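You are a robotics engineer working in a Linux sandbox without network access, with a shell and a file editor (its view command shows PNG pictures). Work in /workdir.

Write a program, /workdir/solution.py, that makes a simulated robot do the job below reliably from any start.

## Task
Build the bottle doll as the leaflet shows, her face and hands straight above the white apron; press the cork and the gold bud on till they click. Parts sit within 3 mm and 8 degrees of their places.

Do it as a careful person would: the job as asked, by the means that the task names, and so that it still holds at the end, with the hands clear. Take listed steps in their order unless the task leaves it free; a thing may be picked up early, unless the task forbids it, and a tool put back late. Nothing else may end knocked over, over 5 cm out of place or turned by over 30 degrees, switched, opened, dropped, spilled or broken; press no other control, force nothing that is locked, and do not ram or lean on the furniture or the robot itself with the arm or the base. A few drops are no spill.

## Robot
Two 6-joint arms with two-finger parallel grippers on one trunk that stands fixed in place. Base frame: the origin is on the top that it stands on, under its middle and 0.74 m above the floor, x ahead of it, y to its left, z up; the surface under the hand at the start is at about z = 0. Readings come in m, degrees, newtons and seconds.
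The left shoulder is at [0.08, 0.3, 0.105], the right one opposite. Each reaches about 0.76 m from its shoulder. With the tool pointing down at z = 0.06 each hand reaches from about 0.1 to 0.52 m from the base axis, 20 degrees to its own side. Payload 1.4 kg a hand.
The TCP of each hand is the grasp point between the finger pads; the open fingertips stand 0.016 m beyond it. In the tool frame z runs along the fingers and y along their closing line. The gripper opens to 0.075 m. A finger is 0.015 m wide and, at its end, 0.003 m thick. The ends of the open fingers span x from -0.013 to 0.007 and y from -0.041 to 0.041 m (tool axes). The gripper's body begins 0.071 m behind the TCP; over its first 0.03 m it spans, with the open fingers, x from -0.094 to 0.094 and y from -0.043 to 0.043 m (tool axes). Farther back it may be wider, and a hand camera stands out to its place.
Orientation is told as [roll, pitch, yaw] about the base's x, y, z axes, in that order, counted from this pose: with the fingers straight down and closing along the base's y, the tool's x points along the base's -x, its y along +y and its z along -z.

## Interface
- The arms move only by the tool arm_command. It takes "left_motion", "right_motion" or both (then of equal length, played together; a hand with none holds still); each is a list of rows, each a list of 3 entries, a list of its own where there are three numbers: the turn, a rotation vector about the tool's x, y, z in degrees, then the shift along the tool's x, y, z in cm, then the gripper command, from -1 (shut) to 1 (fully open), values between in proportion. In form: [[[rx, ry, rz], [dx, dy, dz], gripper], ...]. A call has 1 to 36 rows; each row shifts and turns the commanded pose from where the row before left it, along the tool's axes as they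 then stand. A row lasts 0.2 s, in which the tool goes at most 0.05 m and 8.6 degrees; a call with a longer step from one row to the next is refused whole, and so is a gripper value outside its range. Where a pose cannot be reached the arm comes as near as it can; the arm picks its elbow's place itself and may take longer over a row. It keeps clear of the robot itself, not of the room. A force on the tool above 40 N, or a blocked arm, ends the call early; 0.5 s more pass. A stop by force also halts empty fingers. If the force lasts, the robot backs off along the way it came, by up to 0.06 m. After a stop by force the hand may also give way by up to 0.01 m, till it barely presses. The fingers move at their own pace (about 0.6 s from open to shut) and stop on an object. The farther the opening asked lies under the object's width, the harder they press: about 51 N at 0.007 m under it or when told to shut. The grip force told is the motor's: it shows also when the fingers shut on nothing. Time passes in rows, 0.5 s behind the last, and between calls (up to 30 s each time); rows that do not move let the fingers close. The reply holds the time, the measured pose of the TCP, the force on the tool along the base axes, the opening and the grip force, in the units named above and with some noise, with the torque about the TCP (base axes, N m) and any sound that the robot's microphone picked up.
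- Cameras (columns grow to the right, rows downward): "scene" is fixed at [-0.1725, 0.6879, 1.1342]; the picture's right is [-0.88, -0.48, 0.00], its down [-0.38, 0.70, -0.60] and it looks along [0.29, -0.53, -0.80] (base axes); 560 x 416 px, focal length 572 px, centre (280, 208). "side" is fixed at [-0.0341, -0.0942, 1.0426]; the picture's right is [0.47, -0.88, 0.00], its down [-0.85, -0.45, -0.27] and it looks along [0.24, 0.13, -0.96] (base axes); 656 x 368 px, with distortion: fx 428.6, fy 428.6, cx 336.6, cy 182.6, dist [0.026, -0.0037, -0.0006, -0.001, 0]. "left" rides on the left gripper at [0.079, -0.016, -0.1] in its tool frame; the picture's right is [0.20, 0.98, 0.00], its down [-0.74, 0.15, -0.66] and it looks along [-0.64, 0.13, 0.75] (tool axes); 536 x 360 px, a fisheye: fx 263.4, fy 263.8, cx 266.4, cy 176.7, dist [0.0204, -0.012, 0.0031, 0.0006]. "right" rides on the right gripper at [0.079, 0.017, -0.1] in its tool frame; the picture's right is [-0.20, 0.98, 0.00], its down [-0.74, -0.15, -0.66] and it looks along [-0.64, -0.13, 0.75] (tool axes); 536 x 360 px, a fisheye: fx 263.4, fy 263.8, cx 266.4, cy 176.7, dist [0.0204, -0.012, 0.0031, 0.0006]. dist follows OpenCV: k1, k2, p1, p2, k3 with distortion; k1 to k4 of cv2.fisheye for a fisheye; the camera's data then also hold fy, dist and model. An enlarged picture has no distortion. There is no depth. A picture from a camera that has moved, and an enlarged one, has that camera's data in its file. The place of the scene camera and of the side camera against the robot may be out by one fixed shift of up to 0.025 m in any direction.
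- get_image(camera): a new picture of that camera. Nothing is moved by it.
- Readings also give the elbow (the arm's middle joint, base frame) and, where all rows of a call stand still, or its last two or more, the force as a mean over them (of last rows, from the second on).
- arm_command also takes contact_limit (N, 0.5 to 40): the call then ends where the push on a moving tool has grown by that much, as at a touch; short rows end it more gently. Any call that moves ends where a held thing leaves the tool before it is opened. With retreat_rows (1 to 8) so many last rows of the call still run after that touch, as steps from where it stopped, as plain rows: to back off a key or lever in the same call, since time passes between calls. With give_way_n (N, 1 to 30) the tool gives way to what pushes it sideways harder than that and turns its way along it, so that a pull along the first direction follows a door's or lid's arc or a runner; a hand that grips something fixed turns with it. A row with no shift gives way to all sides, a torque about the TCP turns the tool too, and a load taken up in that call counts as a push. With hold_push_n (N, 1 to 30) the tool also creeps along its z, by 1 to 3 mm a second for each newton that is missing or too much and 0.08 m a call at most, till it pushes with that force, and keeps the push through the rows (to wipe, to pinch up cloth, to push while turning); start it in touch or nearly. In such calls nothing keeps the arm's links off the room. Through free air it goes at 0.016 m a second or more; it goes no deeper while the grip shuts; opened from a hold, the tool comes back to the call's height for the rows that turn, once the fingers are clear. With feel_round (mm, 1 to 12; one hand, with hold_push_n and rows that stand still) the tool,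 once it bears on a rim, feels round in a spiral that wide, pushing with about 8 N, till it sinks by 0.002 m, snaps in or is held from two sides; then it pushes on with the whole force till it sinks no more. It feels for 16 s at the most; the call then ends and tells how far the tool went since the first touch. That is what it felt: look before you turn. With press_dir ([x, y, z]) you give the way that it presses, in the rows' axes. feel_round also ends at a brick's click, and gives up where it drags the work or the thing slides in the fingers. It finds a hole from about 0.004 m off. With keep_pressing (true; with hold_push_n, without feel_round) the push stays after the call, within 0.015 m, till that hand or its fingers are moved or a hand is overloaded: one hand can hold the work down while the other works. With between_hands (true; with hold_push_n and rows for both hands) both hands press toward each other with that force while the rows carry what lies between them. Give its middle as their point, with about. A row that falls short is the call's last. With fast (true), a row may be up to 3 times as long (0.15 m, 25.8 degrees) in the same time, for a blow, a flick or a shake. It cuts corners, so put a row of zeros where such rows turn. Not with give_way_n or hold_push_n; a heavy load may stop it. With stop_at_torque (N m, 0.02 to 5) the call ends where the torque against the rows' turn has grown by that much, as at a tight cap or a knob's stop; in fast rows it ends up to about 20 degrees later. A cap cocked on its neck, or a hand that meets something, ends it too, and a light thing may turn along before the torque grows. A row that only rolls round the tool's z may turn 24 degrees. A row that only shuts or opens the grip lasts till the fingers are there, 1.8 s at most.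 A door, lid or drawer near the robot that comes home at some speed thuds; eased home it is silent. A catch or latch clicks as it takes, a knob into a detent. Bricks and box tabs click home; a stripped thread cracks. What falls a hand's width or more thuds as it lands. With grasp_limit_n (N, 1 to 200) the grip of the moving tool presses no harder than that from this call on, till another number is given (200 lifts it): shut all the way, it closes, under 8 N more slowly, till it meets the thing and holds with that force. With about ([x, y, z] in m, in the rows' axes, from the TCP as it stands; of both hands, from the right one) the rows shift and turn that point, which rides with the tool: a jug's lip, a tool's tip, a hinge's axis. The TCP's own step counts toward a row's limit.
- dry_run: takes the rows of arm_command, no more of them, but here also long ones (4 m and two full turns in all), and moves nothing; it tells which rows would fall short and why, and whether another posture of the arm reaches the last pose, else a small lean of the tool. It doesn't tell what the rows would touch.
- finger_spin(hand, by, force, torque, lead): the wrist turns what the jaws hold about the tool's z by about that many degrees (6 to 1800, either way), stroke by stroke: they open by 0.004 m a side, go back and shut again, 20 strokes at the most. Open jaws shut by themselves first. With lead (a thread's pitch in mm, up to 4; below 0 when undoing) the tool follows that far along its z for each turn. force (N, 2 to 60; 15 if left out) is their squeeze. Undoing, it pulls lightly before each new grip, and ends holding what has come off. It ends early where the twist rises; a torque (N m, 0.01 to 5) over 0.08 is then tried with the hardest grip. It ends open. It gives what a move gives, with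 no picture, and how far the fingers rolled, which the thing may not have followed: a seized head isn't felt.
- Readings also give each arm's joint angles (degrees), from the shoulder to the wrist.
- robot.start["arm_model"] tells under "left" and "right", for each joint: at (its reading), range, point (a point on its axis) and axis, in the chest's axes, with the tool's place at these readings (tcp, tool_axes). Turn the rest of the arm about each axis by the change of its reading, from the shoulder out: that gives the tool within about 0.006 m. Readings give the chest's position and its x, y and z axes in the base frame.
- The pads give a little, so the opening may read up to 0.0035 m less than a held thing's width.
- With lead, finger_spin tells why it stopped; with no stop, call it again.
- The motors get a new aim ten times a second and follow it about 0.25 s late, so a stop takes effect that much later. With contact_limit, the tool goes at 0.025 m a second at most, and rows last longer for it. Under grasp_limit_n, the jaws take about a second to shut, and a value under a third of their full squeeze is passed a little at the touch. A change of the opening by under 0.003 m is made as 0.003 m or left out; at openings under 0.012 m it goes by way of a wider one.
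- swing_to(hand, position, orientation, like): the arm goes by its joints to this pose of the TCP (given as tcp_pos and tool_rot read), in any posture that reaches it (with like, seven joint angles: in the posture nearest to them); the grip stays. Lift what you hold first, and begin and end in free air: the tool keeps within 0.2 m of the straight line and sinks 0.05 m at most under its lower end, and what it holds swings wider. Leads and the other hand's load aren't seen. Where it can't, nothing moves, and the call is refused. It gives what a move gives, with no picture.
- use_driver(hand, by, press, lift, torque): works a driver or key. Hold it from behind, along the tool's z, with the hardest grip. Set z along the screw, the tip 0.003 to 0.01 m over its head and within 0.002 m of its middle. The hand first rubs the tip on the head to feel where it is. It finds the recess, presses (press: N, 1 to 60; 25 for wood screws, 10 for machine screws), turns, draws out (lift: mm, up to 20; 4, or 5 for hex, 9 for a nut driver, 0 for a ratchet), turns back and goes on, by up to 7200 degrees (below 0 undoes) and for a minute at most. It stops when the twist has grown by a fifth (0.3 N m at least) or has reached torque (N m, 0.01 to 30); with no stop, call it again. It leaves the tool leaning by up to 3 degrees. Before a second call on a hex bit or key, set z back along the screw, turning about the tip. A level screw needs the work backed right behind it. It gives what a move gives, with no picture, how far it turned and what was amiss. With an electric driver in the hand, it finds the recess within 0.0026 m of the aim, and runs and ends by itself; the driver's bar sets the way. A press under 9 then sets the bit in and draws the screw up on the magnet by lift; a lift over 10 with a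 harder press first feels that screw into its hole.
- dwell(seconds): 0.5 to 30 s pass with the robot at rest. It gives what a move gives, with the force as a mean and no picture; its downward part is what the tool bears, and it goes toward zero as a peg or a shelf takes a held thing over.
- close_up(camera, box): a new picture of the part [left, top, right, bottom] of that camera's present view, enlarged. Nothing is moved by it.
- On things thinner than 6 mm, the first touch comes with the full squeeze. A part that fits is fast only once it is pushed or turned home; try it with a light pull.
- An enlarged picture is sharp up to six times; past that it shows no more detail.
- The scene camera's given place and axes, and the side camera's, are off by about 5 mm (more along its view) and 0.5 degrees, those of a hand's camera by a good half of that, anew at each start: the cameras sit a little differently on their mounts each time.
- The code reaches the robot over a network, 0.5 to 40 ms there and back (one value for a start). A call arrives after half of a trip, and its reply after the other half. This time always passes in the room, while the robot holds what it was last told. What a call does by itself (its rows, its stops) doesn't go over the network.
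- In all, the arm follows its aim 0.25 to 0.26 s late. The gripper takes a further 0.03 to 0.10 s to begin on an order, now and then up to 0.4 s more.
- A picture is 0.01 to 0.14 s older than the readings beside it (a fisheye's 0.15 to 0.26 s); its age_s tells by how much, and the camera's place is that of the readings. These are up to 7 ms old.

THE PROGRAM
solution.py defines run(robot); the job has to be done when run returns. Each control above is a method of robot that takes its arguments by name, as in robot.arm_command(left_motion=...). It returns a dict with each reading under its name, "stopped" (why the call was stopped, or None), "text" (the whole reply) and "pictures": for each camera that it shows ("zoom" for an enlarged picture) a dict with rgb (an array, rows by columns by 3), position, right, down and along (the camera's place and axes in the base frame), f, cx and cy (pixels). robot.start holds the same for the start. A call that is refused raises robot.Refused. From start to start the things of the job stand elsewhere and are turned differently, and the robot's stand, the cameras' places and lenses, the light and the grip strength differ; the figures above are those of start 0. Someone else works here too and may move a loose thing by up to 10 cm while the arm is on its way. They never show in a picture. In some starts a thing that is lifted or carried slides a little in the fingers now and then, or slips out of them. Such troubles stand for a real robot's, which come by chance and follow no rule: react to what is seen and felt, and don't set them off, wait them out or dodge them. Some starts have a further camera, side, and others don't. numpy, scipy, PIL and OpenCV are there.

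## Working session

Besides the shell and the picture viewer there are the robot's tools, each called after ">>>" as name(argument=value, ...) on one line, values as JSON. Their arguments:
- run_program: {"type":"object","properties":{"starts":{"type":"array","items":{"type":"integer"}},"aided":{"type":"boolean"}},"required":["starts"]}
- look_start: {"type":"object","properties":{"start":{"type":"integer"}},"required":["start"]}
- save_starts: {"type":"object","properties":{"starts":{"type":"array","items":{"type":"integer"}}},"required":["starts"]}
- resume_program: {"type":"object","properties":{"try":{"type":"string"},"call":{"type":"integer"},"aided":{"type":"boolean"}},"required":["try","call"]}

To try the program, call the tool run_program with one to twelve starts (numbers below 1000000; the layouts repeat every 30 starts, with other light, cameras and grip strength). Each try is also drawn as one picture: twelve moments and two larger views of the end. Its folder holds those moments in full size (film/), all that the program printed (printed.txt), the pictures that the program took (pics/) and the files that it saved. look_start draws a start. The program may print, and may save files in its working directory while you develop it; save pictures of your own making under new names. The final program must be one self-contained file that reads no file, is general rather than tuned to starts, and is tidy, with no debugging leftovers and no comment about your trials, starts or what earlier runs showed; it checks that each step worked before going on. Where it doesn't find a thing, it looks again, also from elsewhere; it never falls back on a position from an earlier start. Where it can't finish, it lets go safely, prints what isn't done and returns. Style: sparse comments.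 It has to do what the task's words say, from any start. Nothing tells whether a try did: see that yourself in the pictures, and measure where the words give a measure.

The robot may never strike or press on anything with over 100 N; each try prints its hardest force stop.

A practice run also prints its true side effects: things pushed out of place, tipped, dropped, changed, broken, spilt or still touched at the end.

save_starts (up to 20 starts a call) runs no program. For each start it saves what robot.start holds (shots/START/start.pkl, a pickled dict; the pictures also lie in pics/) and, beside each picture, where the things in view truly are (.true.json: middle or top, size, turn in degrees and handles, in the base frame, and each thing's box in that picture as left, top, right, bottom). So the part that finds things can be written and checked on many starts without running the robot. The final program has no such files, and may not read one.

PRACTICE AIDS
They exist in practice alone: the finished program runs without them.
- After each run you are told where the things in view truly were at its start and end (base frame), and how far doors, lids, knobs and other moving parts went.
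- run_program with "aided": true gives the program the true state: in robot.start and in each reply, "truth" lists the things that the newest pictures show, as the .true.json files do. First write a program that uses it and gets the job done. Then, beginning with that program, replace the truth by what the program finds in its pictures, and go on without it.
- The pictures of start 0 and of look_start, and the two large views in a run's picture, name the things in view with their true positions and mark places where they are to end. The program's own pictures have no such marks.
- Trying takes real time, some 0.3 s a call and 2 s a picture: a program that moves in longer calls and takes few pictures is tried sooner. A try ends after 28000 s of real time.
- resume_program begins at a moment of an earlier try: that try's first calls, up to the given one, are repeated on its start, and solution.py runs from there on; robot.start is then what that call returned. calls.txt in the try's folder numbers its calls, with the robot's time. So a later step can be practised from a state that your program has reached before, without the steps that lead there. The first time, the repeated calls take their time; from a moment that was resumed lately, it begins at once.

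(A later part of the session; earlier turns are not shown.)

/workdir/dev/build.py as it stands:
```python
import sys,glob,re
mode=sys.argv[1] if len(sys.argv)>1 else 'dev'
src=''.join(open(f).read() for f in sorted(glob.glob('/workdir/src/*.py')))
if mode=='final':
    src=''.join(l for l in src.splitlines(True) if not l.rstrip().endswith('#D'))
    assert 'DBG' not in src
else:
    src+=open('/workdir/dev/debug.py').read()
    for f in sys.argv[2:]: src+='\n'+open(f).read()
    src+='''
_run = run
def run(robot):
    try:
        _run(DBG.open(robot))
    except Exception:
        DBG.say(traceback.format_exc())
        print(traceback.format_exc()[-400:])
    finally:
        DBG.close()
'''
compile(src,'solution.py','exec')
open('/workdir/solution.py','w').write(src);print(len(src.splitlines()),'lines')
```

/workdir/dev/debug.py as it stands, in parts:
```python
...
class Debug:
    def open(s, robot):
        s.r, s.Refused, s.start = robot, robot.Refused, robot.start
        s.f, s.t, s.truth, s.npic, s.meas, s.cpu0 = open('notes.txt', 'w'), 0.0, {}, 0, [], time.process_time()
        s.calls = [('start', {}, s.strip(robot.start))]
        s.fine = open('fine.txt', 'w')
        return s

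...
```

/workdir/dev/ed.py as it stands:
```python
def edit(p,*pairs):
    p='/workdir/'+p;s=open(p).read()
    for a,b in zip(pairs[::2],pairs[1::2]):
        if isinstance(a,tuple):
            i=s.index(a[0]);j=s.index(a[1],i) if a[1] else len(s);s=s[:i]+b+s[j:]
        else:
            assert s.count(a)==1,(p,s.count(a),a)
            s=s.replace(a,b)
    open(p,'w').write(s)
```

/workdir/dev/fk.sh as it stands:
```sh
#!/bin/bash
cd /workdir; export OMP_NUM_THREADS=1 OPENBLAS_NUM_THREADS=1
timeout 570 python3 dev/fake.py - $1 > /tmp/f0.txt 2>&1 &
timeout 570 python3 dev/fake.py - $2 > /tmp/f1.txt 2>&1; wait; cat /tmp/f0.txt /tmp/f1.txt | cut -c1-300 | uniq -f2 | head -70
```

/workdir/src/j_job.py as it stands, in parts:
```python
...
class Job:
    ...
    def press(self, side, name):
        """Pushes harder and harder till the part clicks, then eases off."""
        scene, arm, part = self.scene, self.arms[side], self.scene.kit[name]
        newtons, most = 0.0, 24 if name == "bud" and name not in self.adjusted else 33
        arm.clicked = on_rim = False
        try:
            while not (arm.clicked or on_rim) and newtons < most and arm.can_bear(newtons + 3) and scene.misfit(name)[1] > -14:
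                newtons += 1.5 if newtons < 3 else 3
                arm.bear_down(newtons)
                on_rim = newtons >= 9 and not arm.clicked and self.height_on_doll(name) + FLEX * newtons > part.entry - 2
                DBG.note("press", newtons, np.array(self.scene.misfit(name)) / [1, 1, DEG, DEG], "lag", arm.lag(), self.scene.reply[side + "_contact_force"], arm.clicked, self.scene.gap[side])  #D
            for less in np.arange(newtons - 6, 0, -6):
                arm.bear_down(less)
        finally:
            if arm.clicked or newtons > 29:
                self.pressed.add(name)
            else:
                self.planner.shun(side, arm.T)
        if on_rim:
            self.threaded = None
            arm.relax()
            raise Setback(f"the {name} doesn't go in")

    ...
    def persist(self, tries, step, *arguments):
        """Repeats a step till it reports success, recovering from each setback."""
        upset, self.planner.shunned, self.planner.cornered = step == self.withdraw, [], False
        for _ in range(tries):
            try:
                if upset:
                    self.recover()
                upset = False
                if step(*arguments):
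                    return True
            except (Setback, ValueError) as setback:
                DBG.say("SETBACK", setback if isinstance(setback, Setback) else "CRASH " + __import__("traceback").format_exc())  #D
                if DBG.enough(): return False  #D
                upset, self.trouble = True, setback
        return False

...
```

>>> run_program(starts=[300,301,302,303,304,305,306,307,308,309,310,311], aided=false)

```text
start 300: the program ran to its end; ended at 855 s after 601 calls; force stops 0; side effects: none; picture: runs/024_start300/film.png
truly, at the start (base frame, m): dress bottle middle [0.411, -0.005, 0.065], turned -15.0 degrees; yarn sash middle [0.28, 0.348, 0.023], turned 83.0 degrees; bodice middle [0.286, 0.26, 0.032], turned -72.0 degrees; pearl necklace middle [0.375, 0.337, 0.023], turned 83.0 degrees; doll head middle [0.195, -0.159, 0.036], turned 27.0 degrees; yarn pad middle [0.365, -0.385, 0.004], turned 71.0 degrees; large water pot middle [0.415, -0.133, 0.014], turned -117.0 degrees; small water pot middle [0.165, -0.306, 0.029], turned 40.0 degrees; long-stemmed cork middle [0.399, 0.242, 0.066], turned 84.0 degrees; gold bud middle [0.267, -0.249, 0.029], turned 86.0 degrees; bodice board middle [0.339, 0.296, 0.009], turned -97.0 degrees; bead board middle [0.272, -0.249, 0.014], turned -94.0 degrees; doll leaflet middle [0.591, -0.031, 0.133], turned -89.0 degrees; yellow t-shirt middle [0.533, 0.619, 0.032], its own corners (two of the hem, then the upper outer ends) [[0.454, 0.615, 0.001], [0.526, 0.623, 0.001], [0.582, 0.521, 0.001], [0.478, 0.696, 0.001]], the middle of its top edge [0.617, 0.596, 0.005], 21% lying open
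truly, at the end (base frame, m): dress bottle middle [0.307, -0.001, 0.065], turned -48.0 degrees; yarn sash middle [0.307, -0.001, 0.085], turned 51.0 degrees; bodice middle [0.304, -0.004, 0.105], turned -46.0 degrees; pearl necklace middle [0.307, -0.001, 0.123], turned 19.0 degrees; doll head middle [0.312, 0.004, 0.154], turned -47.0 degrees; yarn pad middle [0.307, -0.001, 0.176], turned 138.0 degrees; large water pot middle [0.308, -0.002, 0.194], turned -94.0 degrees; small water pot middle [0.309, -0.002, 0.219], turned -22.0 degrees; long-stemmed cork middle [0.308, -0.001, 0.179], turned -21.0 degrees; gold bud middle [0.309, -0.002, 0.242], turned 94.0 degrees; bodice board middle [0.339, 0.296, 0.009], turned -97.0 degrees; bead board middle [0.272, -0.249, 0.014], turned -94.0 degrees; yellow t-shirt middle [0.533, 0.619, 0.032], its own corners (two of the hem, then the upper outer ends) [[0.454, 0.615, 0.001], [0.526, 0.623, 0.001], [0.582, 0.521, 0.001], [0.478, 0.696, 0.001]], the middle of its top edge [0.617, 0.596, 0.005], 21% lying open
The doll is built.

start 301: the program ran to its end; ended at 880 s after 606 calls; force stops 0; side effects: none; picture: runs/024_start301/film.png
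truly, at the start (base frame, m): dress bottle middle [0.365, 0.007, 0.065], turned -156.0 degrees; yarn sash middle [0.341, 0.305, 0.023], turned 86.0 degrees; bodice middle [0.351, 0.217, 0.032], turned -69.0 degrees; pearl necklace middle [0.436, 0.298, 0.023], turned 86.0 degrees; doll head middle [0.284, -0.064, 0.017], turned 156.0 degrees; yarn pad middle [0.247, -0.364, 0.022], turned 46.0 degrees; large water pot middle [0.368, -0.223, 0.032], turned -164.0 degrees; small water pot middle [0.178, -0.369, 0.029], turned 147.0 degrees; long-stemmed cork middle [0.465, 0.206, 0.066], turned 86.0 degrees; gold bud middle [0.27, -0.262, 0.029], turned 96.0 degrees; bodice board middle [0.403, 0.255, 0.009], turned -94.0 degrees; bead board middle [0.275, -0.262, 0.014], turned -84.0 degrees; doll leaflet middle [0.649, 0.075, 0.133], turned -89.0 degrees; yellow t-shirt middle [0.583, 0.569, 0.032], its own corners (two of the hem, then the upper outer ends) [[0.504, 0.565, 0.001], [0.576, 0.573, 0.001], [0.632, 0.471, 0.001], [0.528, 0.646, 0.001]], the middle of its top edge [0.667, 0.546, 0.005], 21% lying open
truly, at the end (base frame, m): dress bottle middle [0.3, 0.038, 0.065], turned -51.0 degrees; yarn sash middle [0.3, 0.037, 0.085], turned 38.0 degrees; bodice middle [0.296, 0.035, 0.105], turned -51.0 degrees; pearl necklace middle [0.3, 0.038, 0.123], turned 33.0 degrees; doll head middle [0.304, 0.041, 0.154], turned -50.0 degrees; yarn pad middle [0.299, 0.037, 0.176], turned 69.0 degrees; large water pot middle [0.3, 0.037, 0.194], turned -124.0 degrees; small water pot middle [0.3, 0.037, 0.219], turned -68.0 degrees; long-stemmed cork middle [0.3, 0.037, 0.178], turned 102.0 degrees; gold bud middle [0.3, 0.037, 0.242], turned -150.0 degrees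; bead board middle [0.275, -0.262, 0.014], turned -84.0 degrees; bodice board middle [0.403, 0.255, 0.009], turned -94.0 degrees; yellow t-shirt middle [0.583, 0.569, 0.032], its own corners (two of the hem, then the upper outer ends) [[0.504, 0.565, 0.001], [0.576, 0.573, 0.001], [0.632, 0.471, 0.001], [0.528, 0.646, 0.001]], the middle of its top edge [0.667, 0.546, 0.005], 21% lying open
The doll is built.

start 302: the program ran to its end; ended at 951 s after 649 calls; force stops 0; side effects: none; picture: runs/024_start302/film.png
truly, at the start (base frame, m): dress bottle middle [0.445, -0.004, 0.065], turned 41.0 degrees; yarn sash middle [0.35, 0.228, 0.023], turned 90.0 degrees; bodice middle [0.366, 0.142, 0.032], turned -65.0 degrees; pearl necklace middle [0.445, 0.228, 0.023], turned 90.0 degrees; doll head middle [0.336, -0.3, 0.037], turned -15.0 degrees; yarn pad middle [0.407, -0.38, 0.022], turned -61.0 degrees; large water pot middle [0.533, -0.395, 0.017], turned 17.0 degrees; small water pot middle [0.54, -0.352, 0.014], turned -118.0 degrees; long-stemmed cork middle [0.48, 0.138, 0.066], turned 90.0 degrees; gold bud middle [0.392, -0.335, 0.029], turned 86.0 degrees; bead board middle [0.397, -0.335, 0.014], turned -94.0 degrees; bodice board middle [0.415, 0.183, 0.009], turned -90.0 degrees; yellow t-shirt middle [0.583, 0.519, 0.032], its own corners (two of the hem, then the upper outer ends) [[0.504, 0.515, 0.001], [0.576, 0.523, 0.001], [0.632, 0.421, 0.001], [0.528, 0.596, 0.001]], the middle of its top edge [0.667, 0.496, 0.005], 21% lying open; doll leaflet middle [0.653, -0.05, 0.133], turned -89.0 degrees
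truly, at the end (base frame, m): dress bottle middle [0.306, 0.004, 0.065], turned -48.0 degrees; yarn sash middle [0.306, 0.005, 0.085], turned 56.0 degrees; bodice middle [0.303, 0.002, 0.105], turned -48.0 degrees; pearl necklace middle [0.307, 0.004, 0.123], turned 48.0 degrees; doll head middle [0.312, 0.008, 0.154], turned -48.0 degrees; yarn pad middle [0.306, 0.004, 0.176], turned 3.0 degrees; large water pot middle [0.307, 0.003, 0.194], turned 39.0 degrees; small water pot middle [0.306, 0.004, 0.219], turned -66.0 degrees; long-stemmed cork middle [0.306, 0.004, 0.178], turned 86.0 degrees; gold bud middle [0.306, 0.003, 0.242], turned -177.0 degrees; bead board middle [0.397, -0.335, 0.014], turned -94.0 degrees; bodice board middle [0.415, 0.183, 0.009], turned -90.0 degrees; yellow t-shirt middle [0.583, 0.519, 0.032], its own corners (two of the hem, then the upper outer ends) [[0.504, 0.515, 0.001], [0.576, 0.523, 0.001], [0.632, 0.421, 0.001], [0.528, 0.596, 0.001]], the middle of its top edge [0.667, 0.496, 0.005], 21% lying open
The doll is built.

start 303: the program ran to its end; ended at 916 s after 636 calls; force stops 0; side effects: none; picture: runs/024_start303/film.png
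truly, at the start (base frame, m): dress bottle middle [0.406, -0.143, 0.065], turned 100.0 degrees; yarn sash middle [0.259, 0.227, 0.023], turned 89.0 degrees; bodice middle [0.274, 0.14, 0.032], turned -66.0 degrees; pearl necklace middle [0.354, 0.226, 0.023], turned 89.0 degrees; doll head middle [0.312, -0.15, 0.017], turned -125.0 degrees; yarn pad middle [0.209, -0.274, 0.022], turned -33.0 degrees; large water pot middle [0.272, -0.374, 0.032], turned -167.0 degrees; small water pot middle [0.21, -0.329, 0.029], turned -168.0 degrees; long-stemmed cork middle [0.388, 0.135, 0.066], turned 89.0 degrees; gold bud middle [0.262, -0.319, 0.029], turned 76.0 degrees; bodice board middle [0.323, 0.181, 0.009], turned -91.0 degrees; bead board middle [0.266, -0.32, 0.014], turned -104.0 degrees; doll leaflet middle [0.601, -0.123, 0.133], turned -93.0 degrees; yellow t-shirt middle [0.533, 0.519, 0.032], its own corners (two of the hem, then the upper outer ends) [[0.454, 0.515, 0.001], [0.526, 0.523, 0.001], [0.582, 0.421, 0.001], [0.478, 0.596, 0.001]], the middle of its top edge [0.617, 0.496, 0.005], 21% lying open
truly, at the end (base frame, m): dress bottle middle [0.31, 0.002, 0.065], turned -49.0 degrees; yarn sash middle [0.31, 0.002, 0.085], turned 25.0 degrees; bodice middle [0.307, -0.001, 0.105], turned -49.0 degrees; pearl necklace middle [0.309, 0.002, 0.123], turned 48.0 degrees; doll head middle [0.315, 0.007, 0.154], turned -50.0 degrees; yarn pad middle [0.31, 0.003, 0.176], turned -58.0 degrees; large water pot middle [0.31, 0.003, 0.194], turned -130.0 degrees; small water pot middle [0.31, 0.003, 0.219], turned -42.0 degrees; long-stemmed cork middle [0.31, 0.002, 0.178], turned 114.0 degrees; gold bud middle [0.31, 0.003, 0.242], turned 170.0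 degrees; bead board middle [0.267, -0.32, 0.014], turned -105.0 degrees; bodice board middle [0.323, 0.181, 0.009], turned -91.0 degrees; yellow t-shirt middle [0.533, 0.519, 0.032], its own corners (two of the hem, then the upper outer ends) [[0.454, 0.515, 0.001], [0.526, 0.523, 0.001], [0.582, 0.421, 0.001], [0.478, 0.596, 0.001]], the middle of its top edge [0.617, 0.496, 0.005], 21% lying open; doll leaflet middle [0.601, -0.123, 0.133], turned -93.0 degrees
The doll is built.

start 304: the program ran to its end; ended at 883 s after 594 calls; force stops 0; side effects: none; picture: runs/024_start304/film.png
truly, at the start (base frame, m): dress bottle middle [0.328, -0.094, 0.065], turned 134.0 degrees; yarn sash middle [0.333, 0.24, 0.023], turned 90.0 degrees; bodice middle [0.35, 0.153, 0.032], turned -65.0 degrees; pearl necklace middle [0.428, 0.241, 0.023], turned 90.0 degrees; doll head middle [0.329, -0.287, 0.036], turned -160.0 degrees; yarn pad middle [0.474, -0.439, 0.004], turned 174.0 degrees; large water pot middle [0.447, -0.313, 0.032], turned -134.0 degrees; small water pot middle [0.367, -0.453, 0.013], turned 34.0 degrees; long-stemmed cork middle [0.464, 0.151, 0.066], turned 90.0 degrees; gold bud middle [0.34, -0.339, 0.029], turned 96.0 degrees; bead board middle [0.345, -0.338, 0.014], turned -84.0 degrees; bodice board middle [0.398, 0.195, 0.009], turned -90.0 degrees; doll leaflet middle [0.62, -0.157, 0.133], turned -81.0 degrees; yellow t-shirt middle [0.583, 0.519, 0.032], its own corners (two of the hem, then the upper outer ends) [[0.504, 0.515, 0.001], [0.576, 0.523, 0.001], [0.632, 0.421, 0.001], [0.528, 0.596, 0.001]], the middle of its top edge [0.667, 0.496, 0.005], 21% lying open
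truly, at the end (base frame, m): dress bottle middle [0.308, -0.001, 0.065], turned -57.0 degrees; yarn sash middle [0.308, -0.001, 0.085], turned 56.0 degrees; bodice middle [0.304, -0.004, 0.105], turned -57.0 degrees; pearl necklace middle [0.309, -0.001, 0.123], turned 51.0 degrees; doll head middle [0.314, 0.003, 0.154], turned -55.0 degrees; yarn pad middle [0.309, 0.0, 0.176], turned -91.0 degrees; large water pot middle [0.309, 0.0, 0.194], turned -84.0 degrees; small water pot middle [0.309, -0.001, 0.219], turned -173.0 degrees; long-stemmed cork middle [0.308, -0.001, 0.178], turned 85.0 degrees; gold bud middle [0.309, -0.001, 0.242], turned 157.0 degrees; bead board middle [0.344, -0.339, 0.014], turned -84.0 degrees; bodice board middle [0.398, 0.195, 0.009], turned -90.0 degrees; yellow t-shirt middle [0.583, 0.519, 0.032], its own corners (two of the hem, then the upper outer ends) [[0.504, 0.515, 0.001], [0.576, 0.523, 0.001], [0.632, 0.421, 0.001], [0.528, 0.596, 0.001]], the middle of its top edge [0.667, 0.496, 0.005], 21% lying open; doll leaflet middle [0.62, -0.157, 0.133], turned -81.0 degrees
The doll is built.

start 305: the program ran to its end; ended at 895 s after 614 calls; force stops 0; side effects: none; picture: runs/024_start305/film.png
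truly, at the start (base frame, m): dress bottle middle [0.284, -0.019, 0.065], turned -69.0 degrees; yarn sash middle [0.275, 0.336, 0.023], turned 95.0 degrees; bodice middle [0.298, 0.251, 0.032], turned -60.0 degrees; pearl necklace middle [0.369, 0.345, 0.023], turned 95.0 degrees; doll head middle [0.475, -0.145, 0.017], turned 140.0 degrees; yarn pad middle [0.273, -0.291, 0.022], turned 3.0 degrees; large water pot middle [0.399, -0.286, 0.032], turned -74.0 degrees; small water pot middle [0.288, -0.173, 0.029], turned -113.0 degrees; long-stemmed cork middle [0.412, 0.258, 0.066], turned 95.0 degrees; gold bud middle [0.295, -0.244, 0.029], turned 116.0 degrees; bodice board middle [0.343, 0.297, 0.009], turned -85.0 degrees; bead board middle [0.299, -0.242, 0.014], turned -64.0 degrees; doll leaflet middle [0.605, 0.042, 0.133], turned -94.0 degrees; yellow t-shirt middle [0.533, 0.619, 0.032], its own corners (two of the hem, then the upper outer ends) [[0.454, 0.615, 0.001], [0.526, 0.623, 0.001], [0.582, 0.521, 0.001], [0.478, 0.696, 0.001]], the middle of its top edge [0.617, 0.596, 0.005], 21% lying open
truly, at the end (base frame, m): dress bottle middle [0.309, 0.0, 0.065], turned -48.0 degrees; yarn sash middle [0.309, 0.0, 0.085], turned 2.0 degrees; bodice middle [0.305, -0.003, 0.105], turned -48.0 degrees; pearl necklace middle [0.309, 0.0, 0.123], turned 29.0 degrees; doll head middle [0.314, 0.005, 0.154], turned -49.0 degrees; yarn pad middle [0.309, 0.001, 0.176], turned 11.0 degrees; large water pot middle [0.309, 0.001, 0.194], turned -23.0 degrees; small water pot middle [0.309, 0.001, 0.219], turned -57.0 degrees; long-stemmed cork middle [0.309, 0.001, 0.178], turned 24.0 degrees; gold bud middle [0.309, 0.002, 0.242], turned 152.0 degrees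; bodice board middle [0.343, 0.297, 0.009], turned -85.0 degrees; bead board middle [0.299, -0.242, 0.014], turned -64.0 degrees; yellow t-shirt middle [0.533, 0.619, 0.032], its own corners (two of the hem, then the upper outer ends) [[0.454, 0.615, 0.001], [0.526, 0.623, 0.001], [0.582, 0.521, 0.001], [0.478, 0.696, 0.001]], the middle of its top edge [0.617, 0.596, 0.005], 21% lying open
The doll is built.

start 306: the program ran to its end; ended at 868 s after 596 calls; force stops 0; side effects: none; picture: runs/024_start306/film.png
truly, at the start (base frame, m): dress bottle middle [0.274, 0.034, 0.065], turned 159.0 degrees; yarn sash middle [0.279, 0.239, 0.023], turned 96.0 degrees; bodice middle [0.304, 0.154, 0.032], turned -59.0 degrees; pearl necklace middle [0.373, 0.249, 0.023], turned 96.0 degrees; doll head middle [0.491, -0.171, 0.017], turned 142.0 degrees; yarn pad middle [0.291, -0.369, 0.022], turned 77.0 degrees; large water pot middle [0.201, -0.221, 0.032], turned 139.0 degrees; small water pot middle [0.214, -0.335, 0.029], turned 84.0 degrees; long-stemmed cork middle [0.417, 0.163, 0.066], turned 96.0 degrees; gold bud middle [0.288, -0.289, 0.029], turned 101.0 degrees; bodice board middle [0.348, 0.201, 0.009], turned -84.0 degrees; bead board middle [0.293, -0.288, 0.014], turned -79.0 degrees; yellow t-shirt middle [0.533, 0.519, 0.032], its own corners (two of the hem, then the upper outer ends) [[0.454, 0.515, 0.001], [0.526, 0.523, 0.001], [0.582, 0.421, 0.001], [0.478, 0.596, 0.001]], the middle of its top edge [0.617, 0.496, 0.005], 21% lying open; doll leaflet middle [0.602, -0.036, 0.133], turned -88.0 degrees
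truly, at the end (base frame, m): dress bottle middle [0.309, 0.0, 0.065], turned -56.0 degrees; yarn sash middle [0.308, 0.0, 0.085], turned 91.0 degrees; bodice middle [0.305, -0.003, 0.105], turned -56.0 degrees; pearl necklace middle [0.309, 0.0, 0.123], turned 48.0 degrees; doll head middle [0.314, 0.004, 0.154], turned -57.0 degrees; yarn pad middle [0.308, -0.001, 0.176], turned 172.0 degrees; large water pot middle [0.308, 0.0, 0.194], turned -140.0 degrees; small water pot middle [0.308, 0.0, 0.219], turned -151.0 degrees; long-stemmed cork middle [0.308, 0.0, 0.178], turned 41.0 degrees; gold bud middle [0.308, 0.0, 0.242], turned -178.0 degrees; bead board middle [0.293, -0.288, 0.014], turned -79.0 degrees; bodice board middle [0.348, 0.201, 0.009], turned -84.0 degrees; yellow t-shirt middle [0.533, 0.519, 0.032], its own corners (two of the hem, then the upper outer ends) [[0.454, 0.515, 0.001], [0.526, 0.523, 0.001], [0.582, 0.421, 0.001], [0.478, 0.596, 0.001]], the middle of its top edge [0.617, 0.496, 0.005], 21% lying open
The doll is built.

start 307: the program ran to its end; ended at 855 s after 594 calls; force stops 0; side effects: none; picture: runs/024_start307/film.png
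truly, at the start (base frame, m): dress bottle middle [0.345, 0.07, 0.065], turned 105.0 degrees; yarn sash middle [0.31, 0.307, 0.023], turned 86.0 degrees; bodice middle [0.321, 0.219, 0.032], turned -69.0 degrees; pearl necklace middle [0.405, 0.301, 0.023], turned 86.0 degrees; doll head middle [0.288, -0.122, 0.036], turned 45.0 degrees; yarn pad middle [0.247, -0.304, 0.014], turned 165.0 degrees; large water pot middle [0.169, -0.226, 0.032], turned 82.0 degrees; small water pot middle [0.381, -0.231, 0.029], turned 84.0 degrees; long-stemmed cork middle [0.434, 0.209, 0.066], turned 86.0 degrees; gold bud middle [0.264, -0.198, 0.029], turned 88.0 degrees; bodice board middle [0.372, 0.258, 0.009], turned -94.0 degrees; bead board middle [0.269, -0.198, 0.014], turned -92.0 degrees; yellow t-shirt middle [0.583, 0.569, 0.032], its own corners (two of the hem, then the upper outer ends) [[0.504, 0.565, 0.001], [0.576, 0.573, 0.001], [0.632, 0.471, 0.001], [0.528, 0.646, 0.001]], the middle of its top edge [0.667, 0.546, 0.005], 21% lying open; doll leaflet middle [0.641, 0.044, 0.133], turned -94.0 degrees
truly, at the end (base frame, m): dress bottle middle [0.313, 0.005, 0.065], turned -48.0 degrees; yarn sash middle [0.313, 0.005, 0.085], turned 36.0 degrees; bodice middle [0.309, 0.002, 0.105], turned -47.0 degrees; pearl necklace middle [0.313, 0.005, 0.123], turned 33.0 degrees; doll head middle [0.318, 0.009, 0.154], turned -47.0 degrees; yarn pad middle [0.313, 0.005, 0.176], turned -68.0 degrees; large water pot middle [0.314, 0.005, 0.194], turned 131.0 degrees; small water pot middle [0.314, 0.005, 0.219], turned 105.0 degrees; long-stemmed cork middle [0.313, 0.005, 0.178], turned 102.0 degrees; gold bud middle [0.314, 0.005, 0.242], turned 49.0 degrees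; bodice board middle [0.372, 0.258, 0.009], turned -94.0 degrees; bead board middle [0.269, -0.198, 0.014], turned -92.0 degrees; yellow t-shirt middle [0.583, 0.569, 0.032], its own corners (two of the hem, then the upper outer ends) [[0.504, 0.565, 0.001], [0.576, 0.573, 0.001], [0.632, 0.471, 0.001], [0.528, 0.646, 0.001]], the middle of its top edge [0.667, 0.546, 0.005], 21% lying open
The doll is built.

start 308: the program ran to its end; ended at 884 s after 624 calls; force stops 0; side effects: none; picture: runs/024_start308/film.png
truly, at the start (base frame, m): dress bottle middle [0.41, -0.004, 0.065], turned 177.0 degrees; yarn sash middle [0.326, 0.287, 0.023], turned 97.0 degrees; bodice middle [0.353, 0.203, 0.032], turned -58.0 degrees; pearl necklace middle [0.42, 0.299, 0.023], turned 97.0 degrees; doll head middle [0.231, -0.112, 0.016], turned 84.0 degrees; yarn pad middle [0.49, -0.273, 0.004], turned -128.0 degrees; large water pot middle [0.437, -0.217, 0.032], turned -81.0 degrees; small water pot middle [0.345, -0.133, 0.011], turned -134.0 degrees; long-stemmed cork middle [0.466, 0.214, 0.066], turned 97.0 degrees; gold bud middle [0.335, -0.25, 0.029], turned 95.0 degrees; bodice board middle [0.396, 0.251, 0.009], turned -83.0 degrees; bead board middle [0.34, -0.25, 0.014], turned -85.0 degrees; yellow t-shirt middle [0.583, 0.569, 0.032], its own corners (two of the hem, then the upper outer ends) [[0.504, 0.565, 0.001], [0.576, 0.573, 0.001], [0.632, 0.471, 0.001], [0.528, 0.646, 0.001]], the middle of its top edge [0.667, 0.546, 0.005], 21% lying open; doll leaflet middle [0.657, 0.022, 0.133], turned -88.0 degrees
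truly, at the end (base frame, m): dress bottle middle [0.308, -0.002, 0.065], turned -58.0 degrees; yarn sash middle [0.308, -0.002, 0.085], turned 106.0 degrees; bodice middle [0.304, -0.004, 0.105], turned -57.0 degrees; pearl necklace middle [0.309, -0.002, 0.123], turned 45.0 degrees; doll head middle [0.315, 0.002, 0.154], turned -57.0 degrees; yarn pad middle [0.309, -0.002, 0.176], turned -93.0 degrees; large water pot middle [0.309, -0.002, 0.194], turned -46.0 degrees; small water pot middle [0.309, -0.002, 0.219], turned -172.0 degrees; long-stemmed cork middle [0.309, -0.002, 0.178], turned 9.0 degrees; gold bud middle [0.31, -0.002, 0.242], turned -172.0 degrees; bead board middle [0.34, -0.25, 0.014], turned -85.0 degrees; bodice board middle [0.396, 0.25, 0.009], turned -83.0 degrees; yellow t-shirt middle [0.583, 0.569, 0.032], its own corners (two of the hem, then the upper outer ends) [[0.504, 0.565, 0.001], [0.576, 0.573, 0.001], [0.632, 0.471, 0.001], [0.528, 0.646, 0.001]], the middle of its top edge [0.667, 0.546, 0.005], 21% lying open
The doll is built.

start 309: the program ran to its end; ended at 889 s after 630 calls; force stops 0; side effects: none; picture: runs/024_start309/film.png
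truly, at the start (base frame, m): dress bottle middle [0.402, -0.155, 0.065], turned -19.0 degrees; yarn sash middle [0.286, 0.158, 0.023], turned 102.0 degrees; bodice middle [0.32, 0.076, 0.032], turned -53.0 degrees; pearl necklace middle [0.379, 0.177, 0.023], turned 102.0 degrees; doll head middle [0.437, -0.458, 0.036], turned -151.0 degrees; yarn pad middle [0.345, -0.419, 0.022], turned 171.0 degrees; large water pot middle [0.276, -0.261, 0.019], turned -173.0 degrees; small water pot middle [0.224, -0.389, 0.029], turned -8.0 degrees; long-stemmed cork middle [0.432, 0.097, 0.066], turned 102.0 degrees; gold bud middle [0.324, -0.374, 0.029], turned 100.0 degrees; bead board middle [0.329, -0.373, 0.014], turned -80.0 degrees; bodice board middle [0.359, 0.127, 0.009], turned -78.0 degrees; yellow t-shirt middle [0.583, 0.469, 0.032], its own corners (two of the hem, then the upper outer ends) [[0.504, 0.465, 0.001], [0.576, 0.473, 0.001], [0.632, 0.371, 0.001], [0.528, 0.546, 0.001]], the middle of its top edge [0.667, 0.446, 0.005], 21% lying open; doll leaflet middle [0.633, -0.154, 0.133], turned -85.0 degrees
truly, at the end (base frame, m): dress bottle middle [0.298, -0.071, 0.065], turned -51.0 degrees; yarn sash middle [0.298, -0.07, 0.085], turned 74.0 degrees; bodice middle [0.295, -0.073, 0.105], turned -53.0 degrees; pearl necklace middle [0.299, -0.07, 0.123], turned 67.0 degrees; doll head middle [0.304, -0.067, 0.154], turned -52.0 degrees; yarn pad middle [0.299, -0.07, 0.176], turned -100.0 degrees; large water pot middle [0.299, -0.071, 0.194], turned 142.0 degrees; small water pot middle [0.299, -0.071, 0.219], turned 116.0 degrees; long-stemmed cork middle [0.298, -0.071, 0.178], turned 109.0 degrees; gold bud middle [0.298, -0.071, 0.242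], turned 154.0 degrees; bead board middle [0.329, -0.373, 0.014], turned -80.0 degrees; yellow t-shirt middle [0.583, 0.469, 0.032], its own corners (two of the hem, then the upper outer ends) [[0.504, 0.465, 0.001], [0.576, 0.473, 0.001], [0.632, 0.371, 0.001], [0.528, 0.546, 0.001]], the middle of its top edge [0.667, 0.446, 0.005], 21% lying open; bodice board middle [0.359, 0.127, 0.009], turned -78.0 degrees; doll leaflet middle [0.633, -0.154, 0.133], turned -85.0 degrees
The doll is built.

start 310: the program ran to its end; ended at 857 s after 615 calls; force stops 0; side effects: none; picture: runs/024_start310/film.png
truly, at the start (base frame, m): dress bottle middle [0.471, 0.019, 0.065], turned -69.0 degrees; yarn sash middle [0.34, 0.253, 0.023], turned 91.0 degrees; bodice middle [0.357, 0.166, 0.032], turned -64.0 degrees; pearl necklace middle [0.435, 0.254, 0.023], turned 91.0 degrees; doll head middle [0.274, -0.37, 0.036], turned 9.0 degrees; yarn pad middle [0.226, -0.305, 0.022], turned 44.0 degrees; large water pot middle [0.328, -0.231, 0.032], turned 179.0 degrees; small water pot middle [0.369, -0.323, 0.029], turned -128.0 degrees; long-stemmed cork middle [0.471, 0.164, 0.066], turned 91.0 degrees; gold bud middle [0.331, -0.3, 0.029], turned 67.0 degrees; bead board middle [0.335, -0.302, 0.014], turned -113.0 degrees; bodice board middle [0.405, 0.209, 0.009], turned -89.0 degrees; yellow t-shirt middle [0.583, 0.519, 0.032], its own corners (two of the hem, then the upper outer ends) [[0.504, 0.515, 0.001], [0.576, 0.523, 0.001], [0.632, 0.421, 0.001], [0.528, 0.596, 0.001]], the middle of its top edge [0.667, 0.496, 0.005], 21% lying open; doll leaflet middle [0.659, -0.061, 0.133], turned -88.0 degrees
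truly, at the end (base frame, m): dress bottle middle [0.306, 0.001, 0.065], turned -50.0 degrees; yarn sash middle [0.307, 0.002, 0.085], turned 55.0 degrees; bodice middle [0.303, -0.001, 0.105], turned -50.0 degrees; pearl necklace middle [0.307, 0.001, 0.123], turned 47.0 degrees; doll head middle [0.312, 0.005, 0.154], turned -50.0 degrees; yarn pad middle [0.307, 0.001, 0.176], turned 37.0 degrees; large water pot middle [0.308, 0.002, 0.194], turned -159.0 degrees; small water pot middle [0.308, 0.001, 0.219], turned -77.0 degrees; long-stemmed cork middle [0.307, 0.001, 0.178], turned 10.0 degrees; gold bud middle [0.308, 0.001, 0.242], turned 175.0 degrees; bead board middle [0.336, -0.302, 0.014], turned -113.0 degrees; bodice board middle [0.405, 0.208, 0.009], turned -89.0 degrees; yellow t-shirt middle [0.583, 0.519, 0.032], its own corners (two of the hem, then the upper outer ends) [[0.504, 0.515, 0.001], [0.576, 0.523, 0.001], [0.632, 0.421, 0.001], [0.528, 0.596, 0.001]], the middle of its top edge [0.667, 0.496, 0.005], 21% lying open
The doll is built.

start 311: the program ran to its end; ended at 797 s after 548 calls; force stops 0; side effects: none; picture: runs/024_start311/film.png
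truly, at the start (base frame, m): dress bottle middle [0.432, 0.006, 0.065], turned -72.0 degrees; yarn sash middle [0.334, 0.308, 0.023], turned 85.0 degrees; bodice middle [0.343, 0.22, 0.032], turned -70.0 degrees; pearl necklace middle [0.429, 0.3, 0.023], turned 85.0 degrees; doll head middle [0.381, -0.228, 0.036], turned 42.0 degrees; yarn pad middle [0.383, -0.323, 0.022], turned -65.0 degrees; large water pot middle [0.218, -0.179, 0.032], turned -36.0 degrees; small water pot middle [0.25, -0.35, 0.029], turned 31.0 degrees; long-stemmed cork middle [0.456, 0.207, 0.066], turned 85.0 degrees; gold bud middle [0.267, -0.288, 0.029], turned 69.0 degrees; bodice board middle [0.395, 0.258, 0.009], turned -95.0 degrees; bead board middle [0.272, -0.29, 0.014], turned -111.0 degrees; doll leaflet middle [0.642, -0.119, 0.133], turned -92.0 degrees; yellow t-shirt middle [0.583, 0.569, 0.032], its own corners (two of the hem, then the upper outer ends) [[0.504, 0.565, 0.001], [0.576, 0.573, 0.001], [0.632, 0.471, 0.001], [0.528, 0.646, 0.001]], the middle of its top edge [0.667, 0.546, 0.005], 21% lying open
truly, at the end (base frame, m): dress bottle middle [0.305, 0.001, 0.065], turned -50.0 degrees; yarn sash middle [0.305, 0.0, 0.085], turned 35.0 degrees; bodice middle [0.301, -0.002, 0.105], turned -50.0 degrees; pearl necklace middle [0.305, 0.001, 0.123], turned 31.0 degrees; doll head middle [0.31, 0.004, 0.154], turned -50.0 degrees; yarn pad middle [0.305, 0.001, 0.176], turned 2.0 degrees; large water pot middle [0.305, 0.001, 0.194], turned -58.0 degrees; small water pot middle [0.305, 0.0, 0.219], turned 51.0 degrees; long-stemmed cork middle [0.305, 0.0, 0.178], turned 88.0 degrees; gold bud middle [0.305, 0.0, 0.242], turned 92.0 degrees; bead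 board middle [0.272, -0.29, 0.014], turned -111.0 degrees; bodice board middle [0.395, 0.258, 0.009], turned -95.0 degrees; yellow t-shirt middle [0.583, 0.569, 0.032], its own corners (two of the hem, then the upper outer ends) [[0.504, 0.565, 0.001], [0.576, 0.573, 0.001], [0.632, 0.471, 0.001], [0.528, 0.646, 0.001]], the middle of its top edge [0.667, 0.546, 0.005], 21% lying open; doll leaflet middle [0.642, -0.119, 0.133], turned -92.0 degrees
The doll is built.
```

```bash
cd /workdir && ls runs/024_start300 runs/024_start300/film && head -c 900 runs/024_start300/calls.txt; echo; for d in runs/024_start*; do echo "$d clicks=$(grep -ci 'click\|snap' $d/calls.txt) left=$(grep -c 'left the tool' $d/calls.txt) thud=$(grep -ci 'thud' $d/calls.txt) stop=$(grep -ci 'stopped' $d/calls.txt) reach=$(grep -ci 'out of reach' $d/calls.txt) pics=$(ls $d/pics/*.png | wc -l)"; done
```

```text
runs/024_start300:
calls.txt
film
film.png
pics
printed.txt
solution.py

runs/024_start300/film:
00_0s.png
01_40s.png
02_73s.png
03_126s.png
04_159s.png
05_223s.png
06_279s.png
07_385s.png
08_477s.png
09_654s.png
10_770s.png
11_855s.png
1 7.0 s arm_command
2 8.7 s arm_command
3 8.8 s close_up
4 10.4 s arm_command
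5 10.4 s close_up
6 12.4 s arm_command
7 14.0 s arm_command
8 15.7 s arm_command
9 15.7 s close_up
10 17.3 s arm_command
11 17.4 s close_up
12 19.4 s arm_command
13 20.8 s arm_command
14 22.9 s arm_command
15 22.9 s get_image
16 27.1 s arm_command
17 27.1 s get_image
18 29.5 s arm_command
19 29.5 s get_image
20 33.6 s arm_command
21 33.7 s get_image
22 36.8 s arm_command
23 38.2 s arm_command
24 40.3 s arm_command
25 40.3 s get_image
26 44.5 s arm_command
27 44.5 s get_image
28 46.9 s arm_command
29 46.9 s get_image
30 51.1 s arm_command
31 51.1 s get_image
32 54.1 s arm_command
33 65.4 s arm_command
34 65.4 s close_up
35 72.7 s arm_command
36 72.7 s close_up
37 76.2 s arm_command
38 76.2 s close_up
39 81.6 s arm_command
40 81.6 s close_up
41 91.2 s arm_command
42 91.2 s close_up
43 97.6 s arm_command
44 97.6 s
runs/024_start300 clicks=0 left=0 thud=0 stop=0 reach=0 pics=178
runs/024_start301 clicks=0 left=0 thud=0 stop=0 reach=0 pics=180
runs/024_start302 clicks=0 left=0 thud=0 stop=0 reach=0 pics=187
runs/024_start303 clicks=0 left=0 thud=0 stop=0 reach=0 pics=182
runs/024_start304 clicks=0 left=0 thud=0 stop=0 reach=0 pics=183
runs/024_start305 clicks=0 left=0 thud=0 stop=0 reach=0 pics=183
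runs/024_start306 clicks=0 left=0 thud=0 stop=0 reach=0 pics=177
runs/024_start307 clicks=0 left=0 thud=0 stop=0 reach=0 pics=177
runs/024_start308 clicks=0 left=0 thud=0 stop=0 reach=0 pics=181
runs/024_start309 clicks=0 left=0 thud=0 stop=0 reach=0 pics=177
runs/024_start310 clicks=0 left=0 thud=0 stop=0 reach=0 pics=184
runs/024_start311 clicks=0 left=0 thud=0 stop=0 reach=0 pics=170
```

View /workdir/runs/024_start300/film.png

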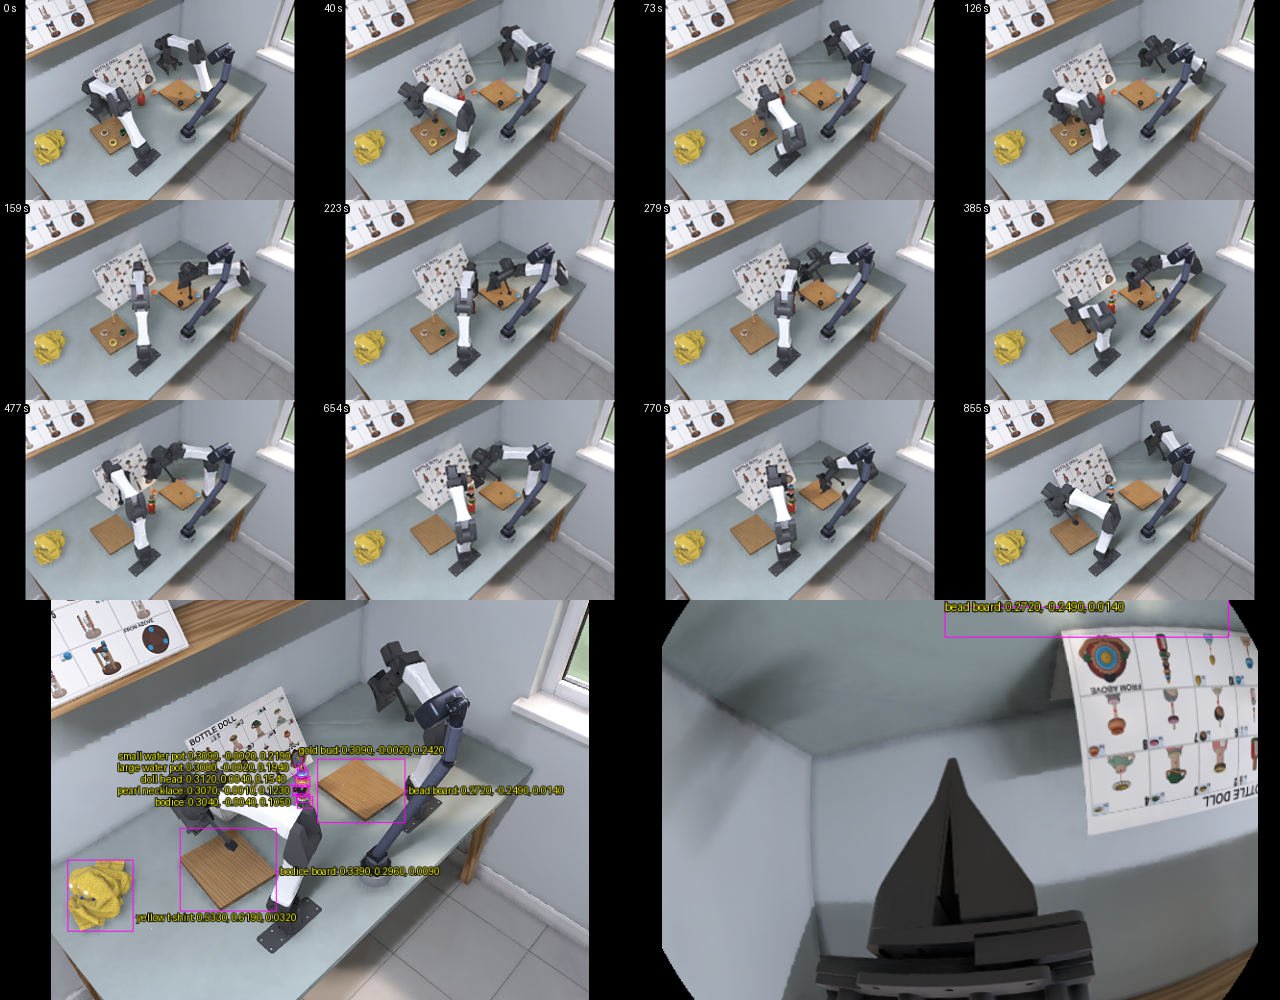

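```bash
cd /workdir && python3 - <<'EOF'
import pickle,glob,collections,cv2,os,numpy as np
for d in sorted(glob.glob('runs/023_start*')):
    L=pickle.load(open(d+'/log.pkl','rb'))
    print(d,[(round(c[2]['t']),str(c[2]['heard'])[:40]) for c in L['calls'] if isinstance(c[2],dict) and c[2].get('heard')])
ims=[]
for s in (300,304,309):
    fs=sorted(glob.glob(f'runs/024_start{s}/pics/*.png'),key=lambda f:int(os.path.basename(f).split('_')[0]))[-12:]
    ims.append(np.hstack([cv2.resize(cv2.imread(f),(300,300)) for f in (fs[0],fs[1],fs[3],fs[4],fs[6])]))
cv2.imwrite('/tmp/ends.png',np.vstack(ims))
EOF
```

```text
runs/023_start188 [(438, 'snap'), (840, 'snap')]
runs/023_start210 [(438, 'snap'), (840, 'snap')]
runs/023_start211 [(426, 'snap'), (954, 'snap')]
runs/023_start212 [(467, 'snap'), (876, 'snap')]
runs/023_start213 [(489, 'snap'), (866, 'snap')]
runs/023_start215 [(412, 'snap'), (788, 'snap')]
runs/023_start216 [(440, 'snap'), (830, 'snap')]
runs/023_start218 [(428, 'snap'), (865, 'snap')]
runs/023_start226 [(483, 'snap'), (828, 'snap')]
runs/023_start234 [(408, 'snap'), (773, 'snap')]
runs/023_start235 [(429, 'snap'), (812, 'snap')]
runs/023_start238 [(479, 'snap'), (856, 'snap')]
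```

View /tmp/ends.png

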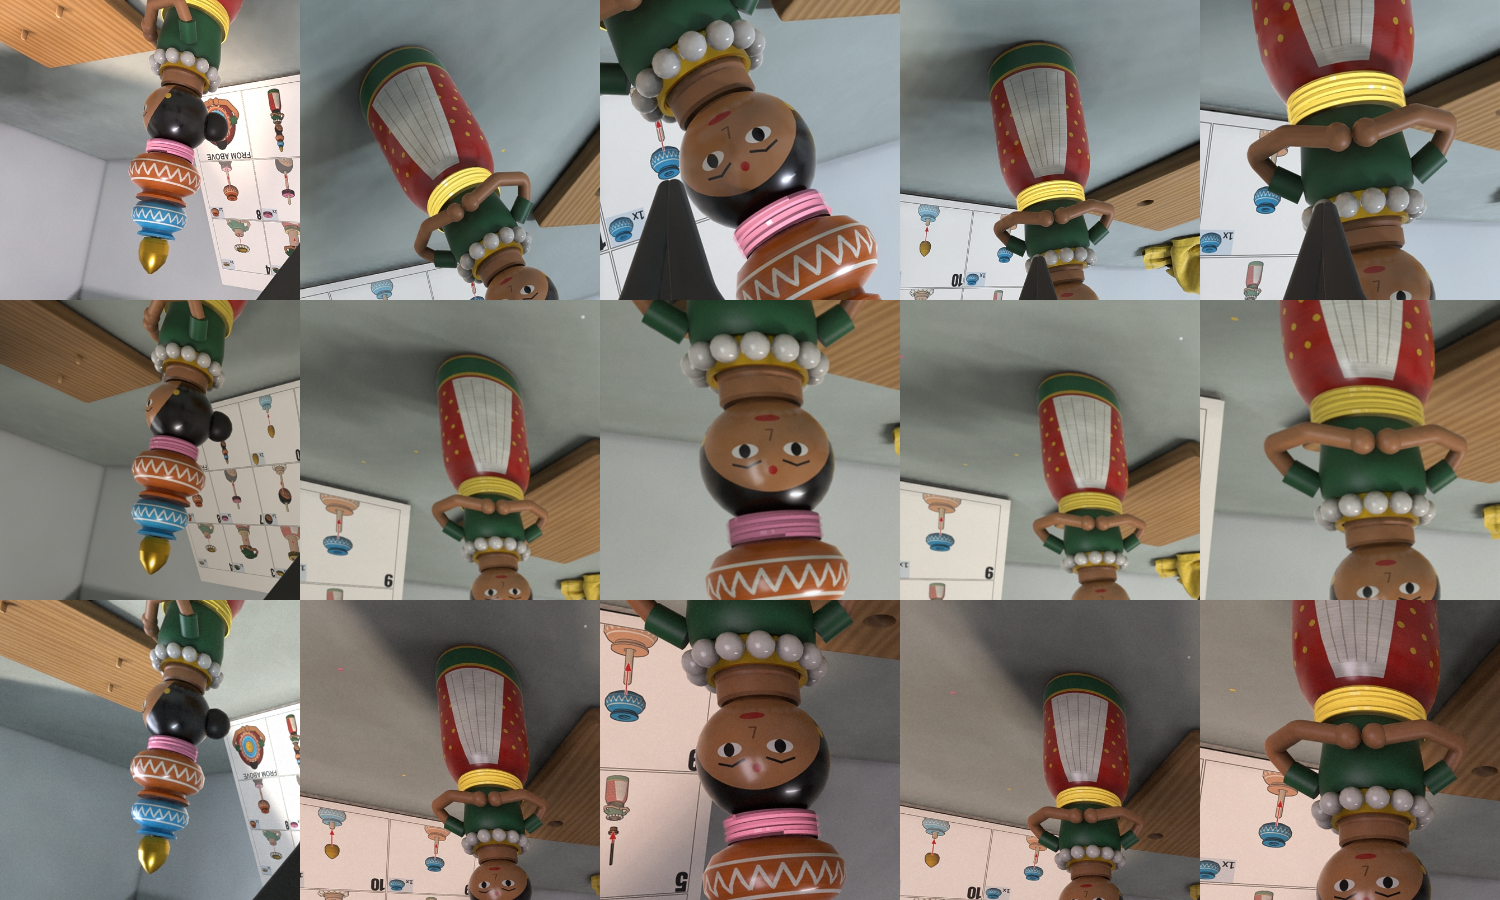

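```bash
cd /workdir && cat > /tmp/e4.py <<'EOF'
exec(open('/workdir/dev/ed.py').read())
edit('src/j_job.py',
'''                upset, self.trouble = True, setback
''','''                print(f"Setback: {setback}.")
                upset, self.trouble = True, setback
''',
'''            if arm.clicked or newtons > 29:
                self.pressed.add(name)
''','''            if arm.clicked or newtons > 29:
                print(f"The {name} has clicked home." if arm.clicked else f"The {name} was pressed hard, but no click was heard.")
                self.pressed.add(name)
''')
EOF
python3 /tmp/e4.py; python3 dev/build.py final; python3 /tmp/lint.py | head -3; diff /tmp/solution_final_024.py solution.py; bash dev/fk.sh 12 21; cp solution.py /tmp/solution_final_025.py
```

```text
2661 lines
unused defs ['run']
unused stores ['_']
longest 140 0
2440a2441
>                 print(f"The {name} has clicked home." if arm.clicked else f"The {name} was pressed hard, but no click was heard.")
2637a2639
>                 print(f"Setback: {setback}.")
The cork has clicked home.
12 31s 566s 364 rmin 117 [300.  10.] t0, sd, sash 1.11, bodic 1.15, neckl 1.43, cork 1.82, lean30 dq7, head 0.83, pad 1.73, large 0.8, small 1.03, bud 3.08, lean45 dq12
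The cork has clicked home.
21 31s 585s 368 rmin 68 [300.  60.] t0, sd, sash 1.05, bodic 1.19, neckl 1.44, cork 1.8, lean22 dq5, head 1.06, pad 1.53, large 1.4, small 1.07, bud 3.12, lean46 dq12
```

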